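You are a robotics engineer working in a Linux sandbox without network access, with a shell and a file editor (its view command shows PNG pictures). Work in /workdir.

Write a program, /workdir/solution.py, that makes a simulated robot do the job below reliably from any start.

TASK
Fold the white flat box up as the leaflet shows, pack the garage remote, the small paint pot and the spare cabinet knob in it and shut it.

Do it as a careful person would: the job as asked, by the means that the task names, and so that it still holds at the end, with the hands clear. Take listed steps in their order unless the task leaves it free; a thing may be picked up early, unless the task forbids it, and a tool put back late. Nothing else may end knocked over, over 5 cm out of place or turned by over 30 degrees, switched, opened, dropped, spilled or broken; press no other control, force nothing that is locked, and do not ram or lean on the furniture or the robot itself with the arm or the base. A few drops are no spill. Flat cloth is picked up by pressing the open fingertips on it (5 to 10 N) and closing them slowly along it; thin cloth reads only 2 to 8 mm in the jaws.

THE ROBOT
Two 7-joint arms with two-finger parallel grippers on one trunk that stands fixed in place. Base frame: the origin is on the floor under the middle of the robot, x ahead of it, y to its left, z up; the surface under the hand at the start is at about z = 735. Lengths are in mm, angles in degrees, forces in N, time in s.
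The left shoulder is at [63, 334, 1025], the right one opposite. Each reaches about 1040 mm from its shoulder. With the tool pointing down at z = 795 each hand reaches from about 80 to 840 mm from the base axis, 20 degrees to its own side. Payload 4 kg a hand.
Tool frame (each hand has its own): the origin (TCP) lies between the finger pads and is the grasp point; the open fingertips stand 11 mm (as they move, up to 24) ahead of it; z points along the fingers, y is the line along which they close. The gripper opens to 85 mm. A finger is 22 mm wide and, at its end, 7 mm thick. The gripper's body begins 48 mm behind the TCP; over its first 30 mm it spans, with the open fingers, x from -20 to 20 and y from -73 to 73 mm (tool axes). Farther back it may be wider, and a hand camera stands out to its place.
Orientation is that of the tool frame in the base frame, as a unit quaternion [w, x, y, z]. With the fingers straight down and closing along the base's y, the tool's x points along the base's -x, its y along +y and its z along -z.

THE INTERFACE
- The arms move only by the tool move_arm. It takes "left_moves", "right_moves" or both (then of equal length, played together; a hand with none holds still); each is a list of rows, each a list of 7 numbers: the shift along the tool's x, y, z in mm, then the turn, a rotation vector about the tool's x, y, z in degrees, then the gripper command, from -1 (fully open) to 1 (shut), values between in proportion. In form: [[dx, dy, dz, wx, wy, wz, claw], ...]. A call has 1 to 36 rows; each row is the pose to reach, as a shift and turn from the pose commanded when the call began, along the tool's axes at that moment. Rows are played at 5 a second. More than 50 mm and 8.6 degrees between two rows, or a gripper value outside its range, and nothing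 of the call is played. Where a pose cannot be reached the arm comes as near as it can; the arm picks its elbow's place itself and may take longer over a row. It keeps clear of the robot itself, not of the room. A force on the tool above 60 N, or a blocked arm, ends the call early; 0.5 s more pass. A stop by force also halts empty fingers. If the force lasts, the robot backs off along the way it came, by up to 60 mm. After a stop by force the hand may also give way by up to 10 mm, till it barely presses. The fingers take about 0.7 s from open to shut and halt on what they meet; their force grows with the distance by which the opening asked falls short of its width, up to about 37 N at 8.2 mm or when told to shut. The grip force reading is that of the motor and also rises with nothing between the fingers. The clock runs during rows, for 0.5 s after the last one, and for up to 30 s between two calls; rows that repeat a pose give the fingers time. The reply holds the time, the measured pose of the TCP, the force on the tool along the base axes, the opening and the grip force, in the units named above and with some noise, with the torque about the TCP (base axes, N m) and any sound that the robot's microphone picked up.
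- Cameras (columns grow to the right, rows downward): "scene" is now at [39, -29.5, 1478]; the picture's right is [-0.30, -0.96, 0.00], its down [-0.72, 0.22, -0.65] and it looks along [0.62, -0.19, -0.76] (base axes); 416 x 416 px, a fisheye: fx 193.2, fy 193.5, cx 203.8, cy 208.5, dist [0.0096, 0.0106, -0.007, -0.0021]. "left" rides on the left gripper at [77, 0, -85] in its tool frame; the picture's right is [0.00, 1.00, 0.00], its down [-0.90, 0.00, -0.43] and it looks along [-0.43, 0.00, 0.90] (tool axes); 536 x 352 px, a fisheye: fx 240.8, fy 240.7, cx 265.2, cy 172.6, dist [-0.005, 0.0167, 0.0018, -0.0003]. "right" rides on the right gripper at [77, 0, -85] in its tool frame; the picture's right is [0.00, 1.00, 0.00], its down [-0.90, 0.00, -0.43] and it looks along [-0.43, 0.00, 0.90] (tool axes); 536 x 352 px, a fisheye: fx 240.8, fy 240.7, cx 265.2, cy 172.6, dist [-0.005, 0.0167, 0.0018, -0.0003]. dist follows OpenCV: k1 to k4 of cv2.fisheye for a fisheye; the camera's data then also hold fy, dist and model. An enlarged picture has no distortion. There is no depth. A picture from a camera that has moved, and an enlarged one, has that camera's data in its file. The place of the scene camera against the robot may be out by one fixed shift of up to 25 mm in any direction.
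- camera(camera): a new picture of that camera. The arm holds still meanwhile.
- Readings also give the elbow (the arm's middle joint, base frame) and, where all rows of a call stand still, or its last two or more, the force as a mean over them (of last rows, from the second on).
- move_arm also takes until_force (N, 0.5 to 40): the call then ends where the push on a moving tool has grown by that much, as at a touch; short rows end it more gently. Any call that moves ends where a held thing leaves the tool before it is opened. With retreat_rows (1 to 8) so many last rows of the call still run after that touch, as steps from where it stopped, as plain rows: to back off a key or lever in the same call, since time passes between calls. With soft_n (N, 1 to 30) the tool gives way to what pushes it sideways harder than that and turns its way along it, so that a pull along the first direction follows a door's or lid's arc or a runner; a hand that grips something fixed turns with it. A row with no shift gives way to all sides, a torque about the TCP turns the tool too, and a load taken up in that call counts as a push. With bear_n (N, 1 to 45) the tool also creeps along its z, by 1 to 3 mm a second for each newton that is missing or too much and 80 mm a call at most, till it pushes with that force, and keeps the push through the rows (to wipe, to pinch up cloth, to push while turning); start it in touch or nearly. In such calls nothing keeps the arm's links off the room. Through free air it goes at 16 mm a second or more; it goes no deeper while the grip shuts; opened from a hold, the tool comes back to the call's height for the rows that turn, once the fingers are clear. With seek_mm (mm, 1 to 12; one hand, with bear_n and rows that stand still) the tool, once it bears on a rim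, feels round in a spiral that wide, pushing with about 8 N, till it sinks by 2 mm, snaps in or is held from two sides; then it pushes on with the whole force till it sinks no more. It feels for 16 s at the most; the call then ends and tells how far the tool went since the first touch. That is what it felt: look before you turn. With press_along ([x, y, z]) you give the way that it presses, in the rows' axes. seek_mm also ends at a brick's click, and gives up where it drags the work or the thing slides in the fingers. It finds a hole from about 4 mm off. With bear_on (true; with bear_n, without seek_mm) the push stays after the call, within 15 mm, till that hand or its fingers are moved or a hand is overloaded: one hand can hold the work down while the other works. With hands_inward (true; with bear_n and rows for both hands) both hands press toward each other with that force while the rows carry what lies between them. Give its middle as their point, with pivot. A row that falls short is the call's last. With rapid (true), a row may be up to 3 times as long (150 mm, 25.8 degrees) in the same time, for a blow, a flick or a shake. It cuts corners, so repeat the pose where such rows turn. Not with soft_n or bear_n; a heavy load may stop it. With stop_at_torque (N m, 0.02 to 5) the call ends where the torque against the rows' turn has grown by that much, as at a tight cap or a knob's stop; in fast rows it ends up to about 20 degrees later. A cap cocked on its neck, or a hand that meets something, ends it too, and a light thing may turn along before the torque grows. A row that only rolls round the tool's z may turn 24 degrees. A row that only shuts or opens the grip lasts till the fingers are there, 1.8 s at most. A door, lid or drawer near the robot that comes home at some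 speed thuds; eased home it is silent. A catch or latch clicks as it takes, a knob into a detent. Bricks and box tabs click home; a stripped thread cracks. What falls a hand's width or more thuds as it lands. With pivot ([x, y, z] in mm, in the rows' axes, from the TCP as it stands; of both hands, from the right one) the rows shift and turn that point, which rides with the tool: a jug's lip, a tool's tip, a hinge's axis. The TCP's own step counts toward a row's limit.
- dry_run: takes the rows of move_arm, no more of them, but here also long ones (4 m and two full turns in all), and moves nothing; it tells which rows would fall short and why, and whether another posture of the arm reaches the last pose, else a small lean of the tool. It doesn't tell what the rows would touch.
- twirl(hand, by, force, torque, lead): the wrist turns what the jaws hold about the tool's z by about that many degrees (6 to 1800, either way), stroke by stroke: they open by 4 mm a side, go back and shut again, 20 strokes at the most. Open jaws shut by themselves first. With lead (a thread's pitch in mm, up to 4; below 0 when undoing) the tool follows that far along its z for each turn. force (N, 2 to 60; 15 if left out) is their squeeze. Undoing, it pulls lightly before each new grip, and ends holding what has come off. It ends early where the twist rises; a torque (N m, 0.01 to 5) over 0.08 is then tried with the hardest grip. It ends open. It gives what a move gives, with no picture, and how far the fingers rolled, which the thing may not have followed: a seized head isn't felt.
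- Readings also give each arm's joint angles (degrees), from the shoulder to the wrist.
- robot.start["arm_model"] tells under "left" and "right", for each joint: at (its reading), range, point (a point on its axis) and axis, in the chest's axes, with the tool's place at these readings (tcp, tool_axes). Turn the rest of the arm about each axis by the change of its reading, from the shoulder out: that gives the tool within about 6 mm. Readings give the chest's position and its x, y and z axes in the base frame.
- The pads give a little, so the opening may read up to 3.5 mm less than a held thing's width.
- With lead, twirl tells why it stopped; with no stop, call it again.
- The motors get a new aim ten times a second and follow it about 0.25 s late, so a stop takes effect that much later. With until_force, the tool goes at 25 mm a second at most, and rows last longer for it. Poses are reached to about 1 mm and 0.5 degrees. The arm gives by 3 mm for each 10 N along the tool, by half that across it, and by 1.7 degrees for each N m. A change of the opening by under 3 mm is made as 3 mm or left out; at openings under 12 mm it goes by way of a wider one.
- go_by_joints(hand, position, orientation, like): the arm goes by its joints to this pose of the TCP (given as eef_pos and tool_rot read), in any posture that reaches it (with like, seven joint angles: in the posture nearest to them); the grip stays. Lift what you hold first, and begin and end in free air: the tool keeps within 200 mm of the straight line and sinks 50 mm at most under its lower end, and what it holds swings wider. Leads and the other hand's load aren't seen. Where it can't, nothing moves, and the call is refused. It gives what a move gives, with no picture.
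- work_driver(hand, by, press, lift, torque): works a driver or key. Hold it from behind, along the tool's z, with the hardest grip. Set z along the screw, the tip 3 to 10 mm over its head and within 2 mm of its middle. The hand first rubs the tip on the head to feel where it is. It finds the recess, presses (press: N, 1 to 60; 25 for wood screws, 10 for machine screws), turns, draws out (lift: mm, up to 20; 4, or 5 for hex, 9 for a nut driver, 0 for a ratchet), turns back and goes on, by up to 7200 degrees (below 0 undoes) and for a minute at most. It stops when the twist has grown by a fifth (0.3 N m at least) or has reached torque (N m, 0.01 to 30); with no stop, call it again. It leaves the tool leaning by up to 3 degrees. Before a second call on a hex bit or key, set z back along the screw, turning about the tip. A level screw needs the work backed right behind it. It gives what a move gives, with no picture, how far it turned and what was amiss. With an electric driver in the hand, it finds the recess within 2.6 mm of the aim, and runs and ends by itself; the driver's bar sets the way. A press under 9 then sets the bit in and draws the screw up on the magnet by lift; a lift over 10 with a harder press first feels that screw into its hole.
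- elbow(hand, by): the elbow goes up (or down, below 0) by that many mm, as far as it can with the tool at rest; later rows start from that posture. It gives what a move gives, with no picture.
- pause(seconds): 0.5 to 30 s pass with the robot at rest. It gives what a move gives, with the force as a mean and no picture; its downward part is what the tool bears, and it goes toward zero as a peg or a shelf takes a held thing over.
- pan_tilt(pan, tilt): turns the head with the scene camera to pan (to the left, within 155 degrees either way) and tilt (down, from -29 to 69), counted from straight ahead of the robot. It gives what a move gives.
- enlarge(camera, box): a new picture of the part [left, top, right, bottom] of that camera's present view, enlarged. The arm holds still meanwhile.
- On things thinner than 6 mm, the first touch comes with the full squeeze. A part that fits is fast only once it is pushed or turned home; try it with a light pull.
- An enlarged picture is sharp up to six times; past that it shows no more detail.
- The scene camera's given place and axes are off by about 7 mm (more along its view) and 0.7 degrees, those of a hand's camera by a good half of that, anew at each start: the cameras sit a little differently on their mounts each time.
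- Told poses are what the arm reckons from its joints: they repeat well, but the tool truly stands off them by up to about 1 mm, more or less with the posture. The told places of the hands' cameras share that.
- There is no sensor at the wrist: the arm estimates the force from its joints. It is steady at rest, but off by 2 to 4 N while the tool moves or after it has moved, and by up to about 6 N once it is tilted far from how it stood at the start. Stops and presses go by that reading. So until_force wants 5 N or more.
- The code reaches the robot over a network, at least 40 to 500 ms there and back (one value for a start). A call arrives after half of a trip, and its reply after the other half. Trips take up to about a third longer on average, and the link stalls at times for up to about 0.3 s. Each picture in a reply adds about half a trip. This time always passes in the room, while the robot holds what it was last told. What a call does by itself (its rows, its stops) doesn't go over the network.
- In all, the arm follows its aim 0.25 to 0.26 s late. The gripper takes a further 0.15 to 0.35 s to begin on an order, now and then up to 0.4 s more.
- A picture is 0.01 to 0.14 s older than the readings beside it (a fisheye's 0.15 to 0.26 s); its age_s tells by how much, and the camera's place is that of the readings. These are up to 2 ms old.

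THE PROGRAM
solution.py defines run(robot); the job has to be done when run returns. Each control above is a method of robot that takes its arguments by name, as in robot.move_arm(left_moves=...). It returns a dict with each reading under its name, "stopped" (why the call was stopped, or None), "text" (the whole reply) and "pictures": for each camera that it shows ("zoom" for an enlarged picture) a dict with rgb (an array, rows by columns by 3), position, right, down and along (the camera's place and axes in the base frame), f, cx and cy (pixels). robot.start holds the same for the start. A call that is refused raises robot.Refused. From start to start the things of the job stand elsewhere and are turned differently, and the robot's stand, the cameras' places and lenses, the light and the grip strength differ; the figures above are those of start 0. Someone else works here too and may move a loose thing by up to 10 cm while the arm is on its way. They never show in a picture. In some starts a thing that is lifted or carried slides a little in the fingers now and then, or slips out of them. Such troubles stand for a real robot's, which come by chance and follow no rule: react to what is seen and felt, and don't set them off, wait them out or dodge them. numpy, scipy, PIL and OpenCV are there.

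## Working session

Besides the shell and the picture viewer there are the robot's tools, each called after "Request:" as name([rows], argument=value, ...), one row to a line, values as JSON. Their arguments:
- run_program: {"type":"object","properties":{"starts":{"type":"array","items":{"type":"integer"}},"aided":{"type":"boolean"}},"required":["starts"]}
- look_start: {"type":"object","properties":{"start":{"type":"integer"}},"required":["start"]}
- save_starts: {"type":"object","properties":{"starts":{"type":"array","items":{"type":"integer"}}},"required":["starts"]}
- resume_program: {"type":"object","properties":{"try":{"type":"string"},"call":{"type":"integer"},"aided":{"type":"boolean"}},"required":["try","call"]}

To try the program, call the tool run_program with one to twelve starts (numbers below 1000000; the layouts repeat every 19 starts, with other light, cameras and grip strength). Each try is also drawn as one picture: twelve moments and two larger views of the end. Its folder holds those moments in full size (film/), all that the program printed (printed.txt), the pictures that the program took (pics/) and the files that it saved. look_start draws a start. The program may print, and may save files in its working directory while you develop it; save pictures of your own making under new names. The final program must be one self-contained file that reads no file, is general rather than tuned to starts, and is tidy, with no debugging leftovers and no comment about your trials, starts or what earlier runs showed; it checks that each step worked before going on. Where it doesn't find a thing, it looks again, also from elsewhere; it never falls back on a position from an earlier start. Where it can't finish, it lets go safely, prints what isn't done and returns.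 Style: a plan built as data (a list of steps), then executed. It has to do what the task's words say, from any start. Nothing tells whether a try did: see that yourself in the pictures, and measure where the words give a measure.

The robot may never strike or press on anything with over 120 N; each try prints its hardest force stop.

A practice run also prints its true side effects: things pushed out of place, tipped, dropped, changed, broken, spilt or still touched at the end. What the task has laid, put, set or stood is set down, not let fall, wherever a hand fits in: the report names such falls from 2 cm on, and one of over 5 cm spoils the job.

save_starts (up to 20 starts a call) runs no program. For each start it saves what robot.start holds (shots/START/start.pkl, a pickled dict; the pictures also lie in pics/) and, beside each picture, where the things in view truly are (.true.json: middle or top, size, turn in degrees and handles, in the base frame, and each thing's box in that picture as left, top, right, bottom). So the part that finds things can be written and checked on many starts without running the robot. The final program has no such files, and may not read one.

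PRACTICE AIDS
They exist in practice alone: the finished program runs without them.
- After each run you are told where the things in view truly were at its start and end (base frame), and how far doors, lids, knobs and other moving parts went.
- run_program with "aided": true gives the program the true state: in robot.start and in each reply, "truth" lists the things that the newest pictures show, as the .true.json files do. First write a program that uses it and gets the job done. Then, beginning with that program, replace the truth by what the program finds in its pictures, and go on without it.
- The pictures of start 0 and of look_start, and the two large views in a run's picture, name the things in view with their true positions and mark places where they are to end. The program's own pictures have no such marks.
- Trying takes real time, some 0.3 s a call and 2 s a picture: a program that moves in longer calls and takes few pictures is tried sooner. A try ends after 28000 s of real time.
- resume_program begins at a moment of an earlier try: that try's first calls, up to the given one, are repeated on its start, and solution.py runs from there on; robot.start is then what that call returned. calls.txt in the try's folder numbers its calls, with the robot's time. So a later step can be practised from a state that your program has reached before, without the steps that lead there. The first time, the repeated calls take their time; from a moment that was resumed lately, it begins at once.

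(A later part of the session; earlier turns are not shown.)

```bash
    lift_edge(job, "left", rim, 7, job.box.angles["front wall"])
    arms.go("left", *[rim.behind(angle, 16) for angle in range(30, 76, 5)], mm=8)

    def stick(angle, roll):
        axes = down(90 - roll)
        half = 11 * abs(axes[1, 0]) + 7 * abs(axes[1, 1])
        return frame.pose((0, WALL_HINGE + 95 * cosd(angle) + 1.7 + half, 95 * sind(angle)), axes)

    arms.go("left", *[stick(75, roll) for roll in (0, *range(0, 91, 15))])
    arms.go("left", *[stick(angle, 90) for angle in (80, 85, 90)], mm=6)


def roll_inner_wall(job):
    """Bend the inner wall over the ears, then pinch it against the front wall till its tabs are past the floor."""
    arms, frame = job.arms, job.box.frame

    def stick(angles, depth=26, gap=0, dz=-3):
        y, z = inner_wall_point(*angles, depth)
        return frame.pose((0, y + 7 + gap / 2, z + dz), down(0), gap)

    def astride(angles, depth, dz):
        inside, z = inner_wall_point(*angles, depth)
        outside = 93 + 54 * cosd(angles[0]) + np.interp(z, [40, 54], [0, 6])
        return frame.pose((0, (inside + outside) / 2, z + dz), down(0), outside - inside)

    arms.go("left", stick((91, 10, 9), 34), mm=5)
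    for pair in (((91, 25, 10), (91, 42, 10)), ((90, 55, 10), (89, 68, 10)), ((88, 80, 10), (88, 90, 12))):
        arms.go("left", *map(stick, pair), mm=4)
    arms.go("left", *[stick((87, 80, 8), 36, gap, 0) for gap in (0, 14, 30, 45, 54, 54, 54)], mm=20)
    for first, second, depth, dz in (((88, 86, 16), (88, 88, 26), 38, -2.5), ((88, 88, 36), (88, 88, 46), 42, -2.5),
                                     ((89, 88, 56), (89, 88, 64), 46, -1), ((89, 84, 74), (90, 80, 84), 46, 1)):
        arms.go("left", astride(first, depth, dz), *[astride(second, depth, dz)] * 3, mm=4)
    pinch = astride((90, 74, 106), 46, 5).opened(0)
    arms.go("left", *[pinch] * 5)
    for _ in range(12):
        if arms.reading["left_finger_gap"] < 12:
            break
        arms.wait(5)
    arms.go("left", pinch.shifted(-12 * Z), *[pinch.opened(30)] * 4, pinch.opened(30).shifted(80 * Z), mm=20)


def close_front(job, attempt):
    hold(job, "right", (0, -40), down(270, 18, 270), 0, 25)
    raise_front(job)
    roll_inner_wall(job)
    unhold(job, "right")
    job.box = job.box.folded({"front wall": 90, "wall top": 85, "inner wall": 95})
    job.look()
    clicks = job.arms.clicks
    hold(job, "left", (0, 88), down(0), 0, 30, WALL_HEIGHT + CARD)
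    unhold(job, "left")
    job.latched = job.arms.clicks > clicks
    if job.latched:
        job.box = job.box.folded({name: 90 for name in TRAY_PARTS})
    job.look("front wall")


def raise_back(job, attempt):
    """Lift the lid by its flap till the back wall stands, and let both sink back as far as they will."""
    arms = job.arms
    hold(job, "left", (0, -30), down(0, 15, 90), 0, 25)
    rim = Rim(job.box.frame.child(0, -WALL_HINGE, 90), WALL_HEIGHT + LID_LENGTH + FLAP_LENGTH, 30)
    lift_edge(job, "right", rim, 9, job.box.angles["back wall"])
    way = [rim.behind(angle, 18 if angle < 35 else 22) for angle in (*range(12, 31, 3), *range(35, 96, 5))]
    arms.go("right", *way, mm=14)
    arms.go("right", *way[::-2], way[0].shifted(job.box.frame.axes @ (-30 * Y)), mm=24)
    unhold(job, "left")
    job.back_raised = True
    job.box = job.box.folded({"back wall": 35})
    job.look()


def lay_lid_flat(job, hand, y, axes, gap, sideways):
    """Press the lid down on the table and hold it there.  Returns the way the fingers came."""
    box = job.box

    def on_lid(part, above=0):
        laid = box.folded({name: box.angles[name] * part for name in ("back wall", "lid")})
        normal = laid.placed["lid"][0][:, 2] @ box.frame.axes
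        drop = 11 * abs(axes[:, 0] @ normal) + (gap / 2 + 6.5) * abs(axes[:, 1] @ normal)
        return box.frame.pose(box.frame.local(laid.on("lid", (0, y, CARD + drop + above))), axes, gap)

    way = [on_lid(1, 20), *[on_lid(part, 2) for part in np.linspace(1, 0, 6)]]
    job.travel(**{hand: way[0]})
    job.arms.go(hand, *way, mm=10)
    job.arms.press(hand, on_lid(0), box.frame.axes @ (sideways, 0, 32))
    return way


def crease_lid_part(job, name, attempt):
    """Fold a wing or the flap in, with the lid held on the table."""
    if name == "near wing":
        take_station(job, "near")
        hand, holder, grip = "left", "right", (-295, down(270, 30, 270), 40, -3)
        rim = Rim(job.box.frame.child(-WING_HINGE, -243, 0), WING_HEIGHT, 40, 0, -1, flip=True)
        angle, seconds, y_after = 154, 16, 35
    elif name == "far wing":
        take_station(job, "far")
        hand, holder, grip = "right", "left", (-180, down(90, 25, 90), 40, 0)
        rim = Rim(job.box.frame.child(WING_HINGE, -243, 180), WING_HEIGHT, 40, 0, -1, flip=True)
        angle, seconds, y_after = 154, 16, 22
    else:
        hand, holder, grip = "right", "left", (-180, down(90, 25, 90), 40, 0)
        rim = Rim(job.box.frame.child(0, -FLAP_HINGE, 90), FLAP_LENGTH, 40, -26)
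        angle, seconds, y_after = 112, 0, 0
    way = lay_lid_flat(job, holder, *grip)
    overfold(job, hand, rim, name, angle + 3 * attempt * (job.box.angles[name] > angle - 80), seconds, y_after)
    job.arms.travel({hand: HOME[hand]}, job.headroom())
    job.arms.ease_off(holder)
    job.arms.go(holder, *way[::-1], mm=8)
    job.box = job.box.folded({name: angle - 60})
    job.look(name)


# ------------------------------------------------------------------ shutting

def lid_axes(back, lid):
    """The lid's hinge, the way along the lid, and the normal of its inner face."""
    return (vec(0, -WALL_HINGE - WALL_HEIGHT * cosd(back), CARD / 2 + WALL_HEIGHT * sind(back)),
            vec(0, -cosd(back + lid), sind(back + lid)), vec(0, sind(back + lid), cosd(back + lid)))


def shut_lid(job, attempt):
    """Raise the back wall, bend the lid over, tuck the flap behind the front wall and press the lid level."""
    arms, frame = job.arms, job.box.frame

    def behind_lid(back, lid, along, lean, forward=0):
        hinge, way, inward = lid_axes(back, lid)
        axes = down(270, lean, 270)
        slope = max(back + lid, 90 - lean)
        corner = hinge + LID_LENGTH * way - CARD / 2 * inward + (LID_LENGTH - along) * vec(0, cosd(slope), -sind(slope))
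        return frame.pose(corner + forward * Y, axes, 0, (-11, 0, 0))

    def against_flap(lid, flap, depth, off):
        hinge, way, inward = lid_axes(90, lid)
        along, outward = way * cosd(flap) + inward * sind(flap), way * sind(flap) - inward * cosd(flap)
        return frame.pose(hinge + LID_LENGTH * way + depth * along + (CARD / 2 + off) * outward,
                          down(90, 35, 90), 0, (-11, 0, 0))

    hold(job, "left", (0, 91), down(90, 35, 90), 0, 25, 51)
    back, lid = job.box.angles["back wall"], job.box.angles["lid"]
    start = behind_lid(back, lid, 148, 35)
    start = start.shifted(-min(12, start.tip()[2] - TABLE - 10) * Z)
    outside = start.shifted(frame.axes @ (-90 * Y))
    job.travel(right=outside)
    arms.go("right", start, *[behind_lid(angle, lid, 148, 35) for angle in np.linspace(back, 90 - lid, 14)],
            behind_lid(90, max(lid, 10), 148, 35), mm=15)
    arms.go("right", behind_lid(90, max(lid, 10), 35, 35, 2), mm=15)
    arms.go("right", *[behind_lid(90, angle, 35, 35 - angle / 6, 3) for angle in range(20, 61, 10) if angle > lid],
            mm=3)
    arms.ease_off("left")
    arms.go("left", arms.aim["left"].shifted(frame.axes @ (0, 25, 15)), against_flap(60, 51, 24, 25),
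            against_flap(60, 51, 24, 4), mm=10)
    for lid, flap, depth, off in ((62, 70, 26, -2), (63, 90, 26, -5), (64, 105, 26, -8), (65, 112, 24, -9),
                                  (68, 112, 22, -9), (72, 110, 20, -9), (76, 106, 18, -8), (79, 100, 16, -7)):
        arms.move({"left": [against_flap(lid + 2, flap, depth, off)], "right": [behind_lid(90, lid, 35, 25, 4)]}, mm=2)
    tucked = arms.aim["left"]
    arms.go("left", tucked.shifted(frame.axes @ (0, 15, 3)), tucked.shifted(frame.axes @ (0, 25, 50)), mm=10)
    axes = down(90, 15, 90)

    def on_lid(height):
        return frame.pose((0, 60, height + tip_drop(axes, 0)), axes)

    arms.go("left", on_lid(115), mm=15)
    for height in (75, 65, 58, 55):
        arms.move({"left": [on_lid(height)], "right": [behind_lid(90, np.interp(height, [56, 85], [90, 79]), 35, 25, 4)]},
                  mm=3)
    arms.wait(30)
    arms.go("right", arms.aim["right"].shifted(frame.axes @ (0, -10, 100)), mm=8)
    arms.go("left", on_lid(120), mm=4)
    job.box = job.box.folded({name: 90 for name in LID_PARTS})
    job.park()
    arms.wait(15)
    job.look()


E
cat > src/h_plan.py <<'E'
# ------------------------------------------------------------------ the plan

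Step = namedtuple("Step", "what action done")
TRIES = 4


def rests(name, low, high):
    return lambda job: low <= job.box.angles[name] <= high


def is_shut(job):
    return abs(job.box.angles["back wall"] - 90) < 7 and abs(job.box.angles["back wall"] + job.box.angles["lid"] - 180) < 4


PLAN = [
    Step("clear the view", lambda job, attempt: clear_view(job), lambda job: job.overview is not None),
    Step("find the blank", lambda job, attempt: find_blank(job), lambda job: job.box is not None),
    Step("make room round the blank", lambda job, attempt: make_room(job), lambda job: not in_the_way(job)),
    *[Step(f"raise the {end} side", lambda job, attempt, end=end: raise_side(job, end, attempt),
           rests(f"{end} side", 84.5, 100)) for end in ENDS],
    *[Step(f"turn the {end} {wall} ear in", lambda job, attempt, end=end, wall=wall: turn_ear(job, end, wall, attempt),
           rests(f"{end} {wall} ear", 89, 110)) for end in ("far", "near") for wall in ("front", "back")],
    Step("raise the front wall and roll the inner wall home", close_front, lambda job: job.latched),
    Step("raise the back wall and the lid", raise_back, rests("back wall", 12, 95)),
    *[Step(f"fold the {name} in", lambda job, attempt, name=name: crease_lid_part(job, name, attempt),
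           rests(name, low, 110)) for name, low in (("near wing", 89.5), ("far wing", 89.5), ("flap", 40))],
    *[Step(f"pack the {name}", lambda job, attempt, name=name: pack(job, name),
           lambda job, name=name: name in job.packed) for name in THINGS],
    Step("shut the lid", shut_lid, is_shut),
]


def let_go(job):
    """Set down what is held, open the fingers a little and take the hands away."""
    arms = job.arms
    if job.carrying:
        set_down(job, TABLE + 15)
    for hand in HANDS:
        if np.linalg.norm(arms.aim[hand].p - HOME[hand].p) > 5:
            arms.aim_here(hand)
            loose = arms.aim[hand].opened(min(85, arms.pose(hand).gap + 12))
            arms.go(hand, *[loose] * 4, loose.shifted(-60 * loose.axes[:, 2]), mm=10)
    job.park()


def carry_out(job, step):
    for attempt in range(TRIES):
        if step.done(job):
            return True
        try:
            step.action(job, attempt)
        except Trouble as trouble:
            print(f"{step.what}: {trouble}")
            try:
                let_go(job)
                if job.box:
                    job.look()
            except Trouble as further:
                print(f"{step.what}: {further}")
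    return step.done(job)


def run(robot):
    job = Job(robot)
    for number, step in enumerate(PLAN):
        if not carry_out(job, step):
            print("Not done:", "; ".join(left.what for left in PLAN[number:]))
            return
    print("The box is folded, packed and shut.")
E
cat > src/z_dev.py <<'E'


# ======== dev layer (never in the final program) ========
import pickle, builtins, traceback, time, os
_log=open('log.txt','a')
def log(*a): builtins.print(*a,file=_log); _log.flush()
def print(*a): log('PRINT',*a); builtins.print(*a)
SH={'near side':('right side','Ns'),'far side':('left side','Fs'),'near front ear':('right front ear','Nf'),'far front ear':('left front ear','Ff'),'near back ear':('right back ear','Nb'),'far back ear':('left back ear','Fb'),'front wall':('front wall','FW'),'wall top':('wall top','WT'),'inner wall':('inner wall','IW'),'back wall':('back wall','BW'),'lid':('lid','Lid'),'flap':('lid flap','Fl'),'far wing':('left lid wing','Fw'),'near wing':('right lid wing','Nw')}
class D: n=0; T={}; seen={}; fresh=set(); job=None; views=[]; t=0
def fmt(v,d=1): return ','.join(f'{x:.{d}f}' for x in v)
def _truth(r):
    D.fresh=set()
    for t in r.get('truth') or []:
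        n=t['name'].replace('white flat box ','').replace('white flat ',''); D.T[n]=t; D.fresh.add(n)
def _changes():
    o=''
    for k,(tn,sh) in SH.items():
        if tn in D.fresh:
            a=round(D.T[tn]['now'])
            if abs(a-D.seen.get(k,0))>1: o+=f' {sh}={a}'; D.seen[k]=a
    for n in ('box',*THINGS):
        if n in D.fresh:
            t=D.T[n]; v=np.r_[t['centre'],t['tilt']]
            if np.abs(v-D.seen.get(n,0)).max()>2: o+=f" {n.split()[-1]}({fmt(t['centre'],0)} y{t['yaw']:.0f} t{t['tilt']})"; D.seen[n]=v
    return o
_call=Arms.call
def _dcall(self,name,**kw):
    D.n+=1; r=_call(self,name,**kw); _truth(r); D.t=r.get('t',D.t)
    skip=('stops so far','t:','left_','right_','chest','head pan','left joints allow','right joints allow')
    ex=' | '.join(l for l in r['text'].split('\n') if not l.startswith(skip)) if name not in('camera','enlarge') else ''
    ch=_changes(); hs=''
    if name in('move_arm','pause') and D.job and D.job.box:
        B=D.job.box.frame
        for h in HANDS:
            if h+'_moves' in kw or (name=='pause' and np.abs(self.force(h)).max()>4):
                m=self.pose(h); hs+=f" {h[0].upper()}({fmt(B.local(m.tip()))}) g{m.gap:.0f} F({fmt(self.force(h)@B.axes,0)})"
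    fr=[f.name for f in traceback.extract_stack() if f.name not in('_dcall','move','go','run','carry_out','<lambda>','<module>','_drun','_dstep')][-2:]
    if name not in('camera','enlarge') or ch: log(f"  [{D.n}] {'.'.join(fr)}{hs}{ch}"+(f' ## {ex}' if ex else ''))
    return r
Arms.call=_dcall
_vinit=View.__init__
def _dview(self,camera,picture,mounts):
    _vinit(self,camera,picture,mounts); j=D.job
    if j is not None and KEEP:
        os.makedirs('views',exist_ok=True)
        pickle.dump(dict(camera=camera,picture={k:v for k,v in picture.items()},mounts={k:v.copy() for k,v in mounts.items()},T=dict(D.T),box=j.box and (j.box.frame.place,j.box.angles)),open(f'views/{D.n:04d}.pkl','wb'))
View.__init__=_dview
_look=Job.look
def _dlook(self,*c):
    try: _look(self,*c)
    finally:
        b=self.box; o=f"LOOK [{D.n}] at({fmt(b.frame.place)})"
        if 'box' in D.T: o+=f" err({fmt(b.frame.place-[*D.T['box']['centre'][:2],wrap(D.T['box']['yaw']-180)])})"
        for k in list(c)+(['back wall','lid'] if self.back_raised else []):
            t=D.T.get(SH[k][0]); o+=f" {SH[k][1]}={b.angles[k]:.1f}"+(f"/{t['now']:.0f}" if t else '')
            if t and TRUE_ANGLES and abs(t['now']-b.angles[k])>2.5: o+='!'; self.box=self.box.folded({k:t['now']})
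        log(o)
Job.look=_dlook
_survey=Job.survey
def _dsurvey(self):
    _survey(self); log(f'SURVEY [{D.n}]',' '.join(f"{n.split()[-1]}({fmt(b.xy,0)})" for n,b in self.things.items()),'stations',[round(self.station(e).place[0]) for e in ENDS])
Job.survey=_dsurvey
def _state(job):
    s={k:v for k,v in job.__dict__.items() if k not in('arms','overview','box','things','table','fixtures')}
    s.update(aim={h:tuple(p) for h,p in job.arms.aim.items()},ov=job.overview and job.overview.picture,box=job.box and (job.box.frame.place,job.box.angles),n=D.n,
             things={k:tuple(v) for k,v in job.things.items()},masks=None if job.table is None else (np.packbits(job.table),np.packbits(job.fixtures)))
    return s
def _restore(job,s):
    s=dict(s); D.n=s.pop('n'); job.arms.aim={h:Pose(*p) for h,p in s.pop('aim').items()}; b=s.pop('box'); job.box=b and Box(Frame(*b[0]),b[1])
    job.things={k:Blob(*v) for k,v in s.pop('things').items()}; m=s.pop('masks'); ov=s.pop('ov'); job.__dict__.update(s)
    if m: job.table,job.fixtures=(np.unpackbits(x)[:MAP.shape[0]*MAP.shape[1]].reshape(MAP.shape)>0 for x in m)
    job.overview=ov and View('scene',ov,job.mounts)
def run(robot):
    job=D.job=Job(robot); _truth(robot.start); first=0
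    if RESUME:
        import base64,zlib
        first,s=pickle.loads(zlib.decompress(base64.b64decode(RESUME))); _restore(job,s)
    for number,step in list(enumerate(PLAN))[first:LAST]:
        log(f'STEP {number} {step.what} @{D.n} t={D.t}'); s=_state(job)
        if s['ov']: s['ov']={**s['ov'],'rgb':s['ov']['rgb']}
        pickle.dump((number,s),open(f'state{number}.pkl','wb'))
        try: ok=carry_out(job,step)
        except Exception: log('CRASH',traceback.format_exc()); return
        if not ok: print('Not done:',step.what); return
    pickle.dump((number+1,_state(job)),open(f'state{number+1}.pkl','wb'))
    log('END',D.n,D.t,' '.join(f"{sh}={D.T[tn]['now']:.0f}" for tn,sh in SH.values() if tn in D.T))
E
cat > build.sh <<'E'
#!/bin/bash
# ./build.sh            -> final program
# ./build.sh dev [LAST=n] [TRUE=1] [FROM=rundir:step] [TRIES=n]
cd /workdir
cat src/[a-h]_*.py > solution.py
if [ "$1" = dev ]; then shift; cat src/z_dev.py >> solution.py
python3 - "$@" <<'P'
import sys,glob,base64,zlib,pickle
o=dict(a.split('=') for a in sys.argv[1:]); res=None
if 'FROM' in o:
    d,k=o['FROM'].split(':'); d=glob.glob(f'runs/{d}*')[0]; raw=open(f'{d}/state{k}.pkl','rb').read()
    st=pickle.loads(raw); ov=st[1]['ov']
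    if ov: ov['rgb']=ov['rgb']//32*32
    res=base64.b64encode(zlib.compress(pickle.dumps(st),9)).decode(); print('resume',d[5:],'call',st[1]['n'])
open('solution.py','a').write(f"LAST={o.get('LAST')}\nTRUE_ANGLES={o.get('TRUE',0)}\nKEEP={o.get('KEEP',1)}\nTRIES={o.get('TRIES','TRIES')}\nRESUME={res!r}\n")
P
fi
python3 -m pyflakes solution.py 2>/dev/null | head; python3 -c "import ast;ast.parse(open('solution.py').read())"; wc -l solution.py
E
chmod +x build.sh; ./build.sh dev TRUE=1 TRIES=2; cd /tmp && python -c "exec(open('/workdir/solution.py').read()); print(len(PLAN))"; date
```

```text
1583 solution.py
18
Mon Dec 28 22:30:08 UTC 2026
```

Request:
run_program(starts=[0,11], aided=true)

```text
start 0: the program ran to its end; ended at 116 s after 64 calls; force stops 0; side effects: none; picture: runs/034_start0/film.png
truly, at the start (base frame, mm): white flat box middle [483.0, 128.0, 736.0], turned -179.0 degrees; garage remote middle [586.0, 393.0, 743.0], turned -97.0 degrees; white flat box inside top [483.0, 126.0, 738.0], turned -179.0 degrees; small paint pot middle [445.0, -327.0, 748.0], turned 23.0 degrees; spare cabinet knob middle [460.0, 378.0, 747.0], turned -33.0 degrees; white flat box inner wall middle [480.0, 305.0, 736.0], turned to -0.0 degrees (shut 90.0, open 0.0); white flat box wall top middle [481.0, 276.0, 736.0], turned to -0.0 degrees (shut 90.0, open 0.0); white flat box front wall middle [481.0, 246.0, 736.0], turned to -0.0 degrees (shut 90.0, open 0.0); white flat box left front ear middle [594.0, 247.0, 736.0], turned to -0.0 degrees (shut 90.0, open 0.0); white flat box right front ear middle [368.0, 244.0, 736.0], turned to -0.0 degrees (shut 90.0, open 0.0); white flat box right back ear middle [371.0, 9.0, 736.0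], turned to 0.0 degrees (shut 90.0, open 0.0); white flat box right lid wing middle [383.0, -108.0, 736.0], turned to 0.0 degrees (shut 90.0, open 0.0); white flat box back wall middle [484.0, 9.0, 736.0], turned to -0.0 degrees (shut 90.0, open 0.0); white flat box lid middle [485.0, -104.0, 736.0], turned to 0.0 degrees (shut 90.0, open 0.0); white flat box right side middle [369.0, 126.0, 736.0], turned to 0.0 degrees (shut 90.0, open 0.0); white flat box lid flap middle [487.0, -212.0, 736.0], turned to 0.0 degrees (shut 90.0, open 0.0)
truly, at the end (base frame, mm): white flat box middle [483.0, 128.0, 736.0], turned -179.0 degrees; garage remote middle [586.0, 393.0, 743.0], turned -97.0 degrees; white flat box inside top [483.0, 126.0, 738.0], turned -179.0 degrees; small paint pot middle [445.0, -327.0, 748.0], turned 23.0 degrees; spare cabinet knob middle [460.0, 378.0, 747.0], turned -33.0 degrees; white flat box inner wall middle [480.0, 305.0, 736.0], turned to -0.0 degrees (shut 90.0, open 0.0); white flat box wall top middle [481.0, 276.0, 736.0], turned to -0.0 degrees (shut 90.0, open 0.0); white flat box right front ear middle [368.0, 244.0, 736.0], turned to -0.0 degrees (shut 90.0, open 0.0); white flat box front wall middle [481.0, 246.0, 736.0], turned to -0.0 degrees (shut 90.0, open 0.0); white flat box lid flap middle [487.0, -212.0, 736.0], turned to 0.0 degrees (shut 90.0, open 0.0); white flat box left front ear middle [594.0, 247.0, 736.0], turned to -0.0 degrees (shut 90.0, open 0.0)
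truly, parts that move: white flat box inner wall turns from 90 (shut) to 0 (open) degrees: -0 at the start, -0 to -0 on the way, -0 at the end; white flat box wall top turns from 90 (shut) to 0 (open) degrees: -0 at the start, -0 to -0 on the way, -0 at the end; white flat box front wall turns from 90 (shut) to 0 (open) degrees: -0 at the start, -0 to -0 on the way, -0 at the end; white flat box left front ear turns from 90 (shut) to 0 (open) degrees: -0 at the start, -0 to -0 on the way, -0 at the end; white flat box right front ear turns from 90 (shut) to 0 (open) degrees: -0 at the start, -0 to -0 on the way, -0 at the end; white flat box right back ear turns from 90 (shut) to 0 (open) degrees: 0 at the start, 0 to 0 on the way, 0 at the end; white flat box right lid wing turns from 90 (shut) to 0 (open) degrees: 0 at the start, 0 to 0 on the way, 0 at the end; white flat box back wall turns from 90 (shut) to 0 (open) degrees: -0 at the start, -0 to -0 on the way, -0 at the end
find the blank: the cameras do not agree on the blank
find the blank: the cameras do not agree on the blank
Not done: find the blank

start 11: the program ran to its end; ended at 117 s after 64 calls; force stops 0; side effects: none; picture: runs/034_start11/film.png
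truly, at the start (base frame, mm): white flat box middle [382.0, 68.0, 736.0], turned -175.0 degrees; garage remote middle [650.0, 413.0, 743.0], turned -136.0 degrees; white flat box inside top [382.0, 67.0, 738.0], turned -175.0 degrees; small paint pot middle [493.0, -424.0, 748.0], turned -170.0 degrees; spare cabinet knob middle [532.0, 368.0, 747.0], turned -172.0 degrees; white flat box left lid wing middle [505.0, -156.0, 736.0], turned to 0.0 degrees (shut 90.0, open 0.0); white flat box left back ear middle [505.0, -38.0, 736.0], turned to 0.0 degrees (shut 90.0, open 0.0); white flat box lid middle [403.0, -162.0, 736.0], turned to 0.0 degrees (shut 90.0, open 0.0); white flat box back wall middle [392.0, -49.0, 736.0], turned to -0.0 degrees (shut 90.0, open 0.0); white flat box left front ear middle [483.0, 196.0, 736.0], turned to -0.0 degrees (shut 90.0, open 0.0); white flat box inner wall middle [366.0, 245.0, 736.0], turned to -0.0 degrees (shut 90.0, open 0.0); white flat box lid flap middle [412.0, -270.0, 736.0], turned to 0.0 degrees (shut 90.0, open 0.0); white flat box wall top middle [368.0, 216.0, 736.0], turned to -0.0 degrees (shut 90.0, open 0.0); white flat box front wall middle [371.0, 186.0, 736.0], turned to -0.0 degrees (shut 90.0, open 0.0); white flat box left side middle [494.0, 79.0, 736.0], turned to 0.0 degrees (shut 90.0, open 0.0); white flat box right lid wing middle [300.0, -175.0, 736.0], turned to 0.0 degrees (shut 90.0, open 0.0)
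truly, at the end (base frame, mm): white flat box middle [382.0, 68.0, 736.0], turned -175.0 degrees; garage remote middle [650.0, 413.0, 743.0], turned -136.0 degrees; white flat box inside top [382.0, 67.0, 738.0], turned -175.0 degrees; small paint pot middle [493.0, -424.0, 748.0], turned -170.0 degrees; spare cabinet knob middle [532.0, 368.0, 747.0], turned -172.0 degrees; white flat box lid flap middle [412.0, -270.0, 736.0], turned to 0.0 degrees (shut 90.0, open 0.0); white flat box inner wall middle [366.0, 245.0, 736.0], turned to -0.0 degrees (shut 90.0, open 0.0); white flat box wall top middle [368.0, 216.0, 736.0], turned to -0.0 degrees (shut 90.0, open 0.0); white flat box front wall middle [371.0, 186.0, 736.0], turned to -0.0 degrees (shut 90.0, open 0.0); white flat box left front ear middle [483.0, 196.0, 736.0], turned to -0.0 degrees (shut 90.0, open 0.0); white flat box right lid wing middle [300.0, -175.0, 736.0], turned to 0.0 degrees (shut 90.0, open 0.0); white flat box lid middle [403.0, -162.0, 736.0], turned to 0.0 degrees (shut 90.0, open 0.0); white flat box right front ear middle [258.0, 175.0, 736.0], turned to -0.0 degrees (shut 90.0, open 0.0)
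truly, parts that move: white flat box left lid wing turns from 90 (shut) to 0 (open) degrees: 0 at the start, 0 to 0 on the way, 0 at the end; white flat box left back ear turns from 90 (shut) to 0 (open) degrees: 0 at the start, 0 to 0 on the way, 0 at the end; white flat box lid turns from 90 (shut) to 0 (open) degrees: 0 at the start, 0 to 0 on the way, 0 at the end; white flat box back wall turns from 90 (shut) to 0 (open) degrees: -0 at the start, -0 to -0 on the way, -0 at the end; white flat box left front ear turns from 90 (shut) to 0 (open) degrees: -0 at the start, -0 to -0 on the way, -0 at the end; white flat box inner wall turns from 90 (shut) to 0 (open) degrees: -0 at the start, -0 to -0 on the way, -0 at the end; white flat box lid flap turns from 90 (shut) to 0 (open) degrees: 0 at the start, 0 to 0 on the way, 0 at the end; white flat box wall top turns from 90 (shut) to 0 (open) degrees: -0 at the start, -0 to -0 on the way, -0 at the end
find the blank: the cameras do not agree on the blank
find the blank: the cameras do not agree on the blank
Not done: find the blank
```

```bash
cd /workdir; wc -l src/*; cat runs/034_start0/log.txt | head -24 | cut -c1-150; ls runs/034_start0 runs/034_start0/views | head -40 | tr '\n' ' '
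```

```text
  125 src/a_base.py
  119 src/b_model.py
  249 src/c_vision.py
  176 src/d_arms.py
  174 src/e_job.py
  200 src/f_things.py
  380 src/g_fold.py
   69 src/h_plan.py
   86 src/z_dev.py
 1578 total
STEP 0 clear the view @0 t=0
  [1] _run_code.clear_view box(483,128,736 y-179 t0) remote(586,393,743 y-97 t0) pot(445,-327,748 y23 t0) knob(460,378,747 y-33 t0)
  [2] park.travel
  [3] park.travel
  [4] clear_view.settle_posture
  [5] clear_view.settle_posture
STEP 1 find the blank @6 t=13.6
  [12] find_blank.travel
  [13] find_blank.hand_view
  [15] find_blank.travel
  [16] find_blank.hand_view
  [18] find_blank.travel
  [19] find_blank.travel
  [20] find_blank.hand_view
  [22] park.travel
  [23] find_blank.travel
  [24] find_blank.hand_view
  [26] find_blank.travel
  [27] find_blank.hand_view
  [29] find_blank.travel
  [30] find_blank.travel
  [31] find_blank.hand_view
  [33] park.travel
PRINT find the blank: the cameras do not agree on the blank
runs/034_start0: calls.txt film film.png log.txt pics printed.txt solution.py state0.pkl state1.pkl views  runs/034_start0/views: 0006.pkl 0007.pkl 0008.pkl 0009.pkl 0010.pkl 0011.pkl 0014.pkl 0017.pkl 0021.pkl 0025.pkl 0028.pkl 0032.pkl 0034.pkl 0035.pkl 0036.pkl 0037.pkl 0038.pkl 0039.pkl 0040.pkl 0043.pkl 0046.pkl 0050.pkl 0054.pkl 0057.pkl 0061.pkl 0063.pkl 0064.pkl 
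```

```bash
cd /workdir; ls; cat build.sh; wc -l src/*
```

```text
arm.py
build.sh
d1.py
dev.py
dv.py
e1.py
e10.py
e11.py
e12.py
e13.py
e14.py
e15.py
e2.py
e3.py
e4.py
e5.py
e6.py
e7.py
e8.py
e9.py
items.py
keypts.json
last.sh
lay.py
lib.py
mk.sh
mont.py
pics
runs
shots
solution.py
src
start0
t1.py
t2.py
t3.py
t4.py
t5.py
true_poses.npy
v
#!/bin/bash
# ./build.sh            -> final program
# ./build.sh dev [LAST=n] [TRUE=1] [FROM=rundir:step] [TRIES=n]
cd /workdir
cat src/[a-h]_*.py > solution.py
if [ "$1" = dev ]; then shift; cat src/z_dev.py >> solution.py
python3 - "$@" <<'P'
import sys,glob,base64,zlib,pickle
o=dict(a.split('=') for a in sys.argv[1:]); res=None
if 'FROM' in o:
    d,k=o['FROM'].split(':'); d=glob.glob(f'runs/{d}*')[0]; raw=open(f'{d}/state{k}.pkl','rb').read()
    st=pickle.loads(raw); ov=st[1]['ov']
    if ov: ov['rgb']=ov['rgb']//32*32
    res=base64.b64encode(zlib.compress(pickle.dumps(st),9)).decode(); print('resume',d[5:],'call',st[1]['n'])
open('solution.py','a').write(f"LAST={o.get('LAST')}\nTRUE_ANGLES={o.get('TRUE',0)}\nKEEP={o.get('KEEP',1)}\nTRIES={o.get('TRIES','TRIES')}\nRESUME={res!r}\n")
P
fi
python3 -m pyflakes solution.py 2>/dev/null | head; python3 -c "import ast;ast.parse(open('solution.py').read())"; wc -l solution.py
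  125 src/a_base.py
  119 src/b_model.py
  249 src/c_vision.py
  176 src/d_arms.py
  174 src/e_job.py
  200 src/f_things.py
  380 src/g_fold.py
   69 src/h_plan.py
   86 src/z_dev.py
 1578 total
```

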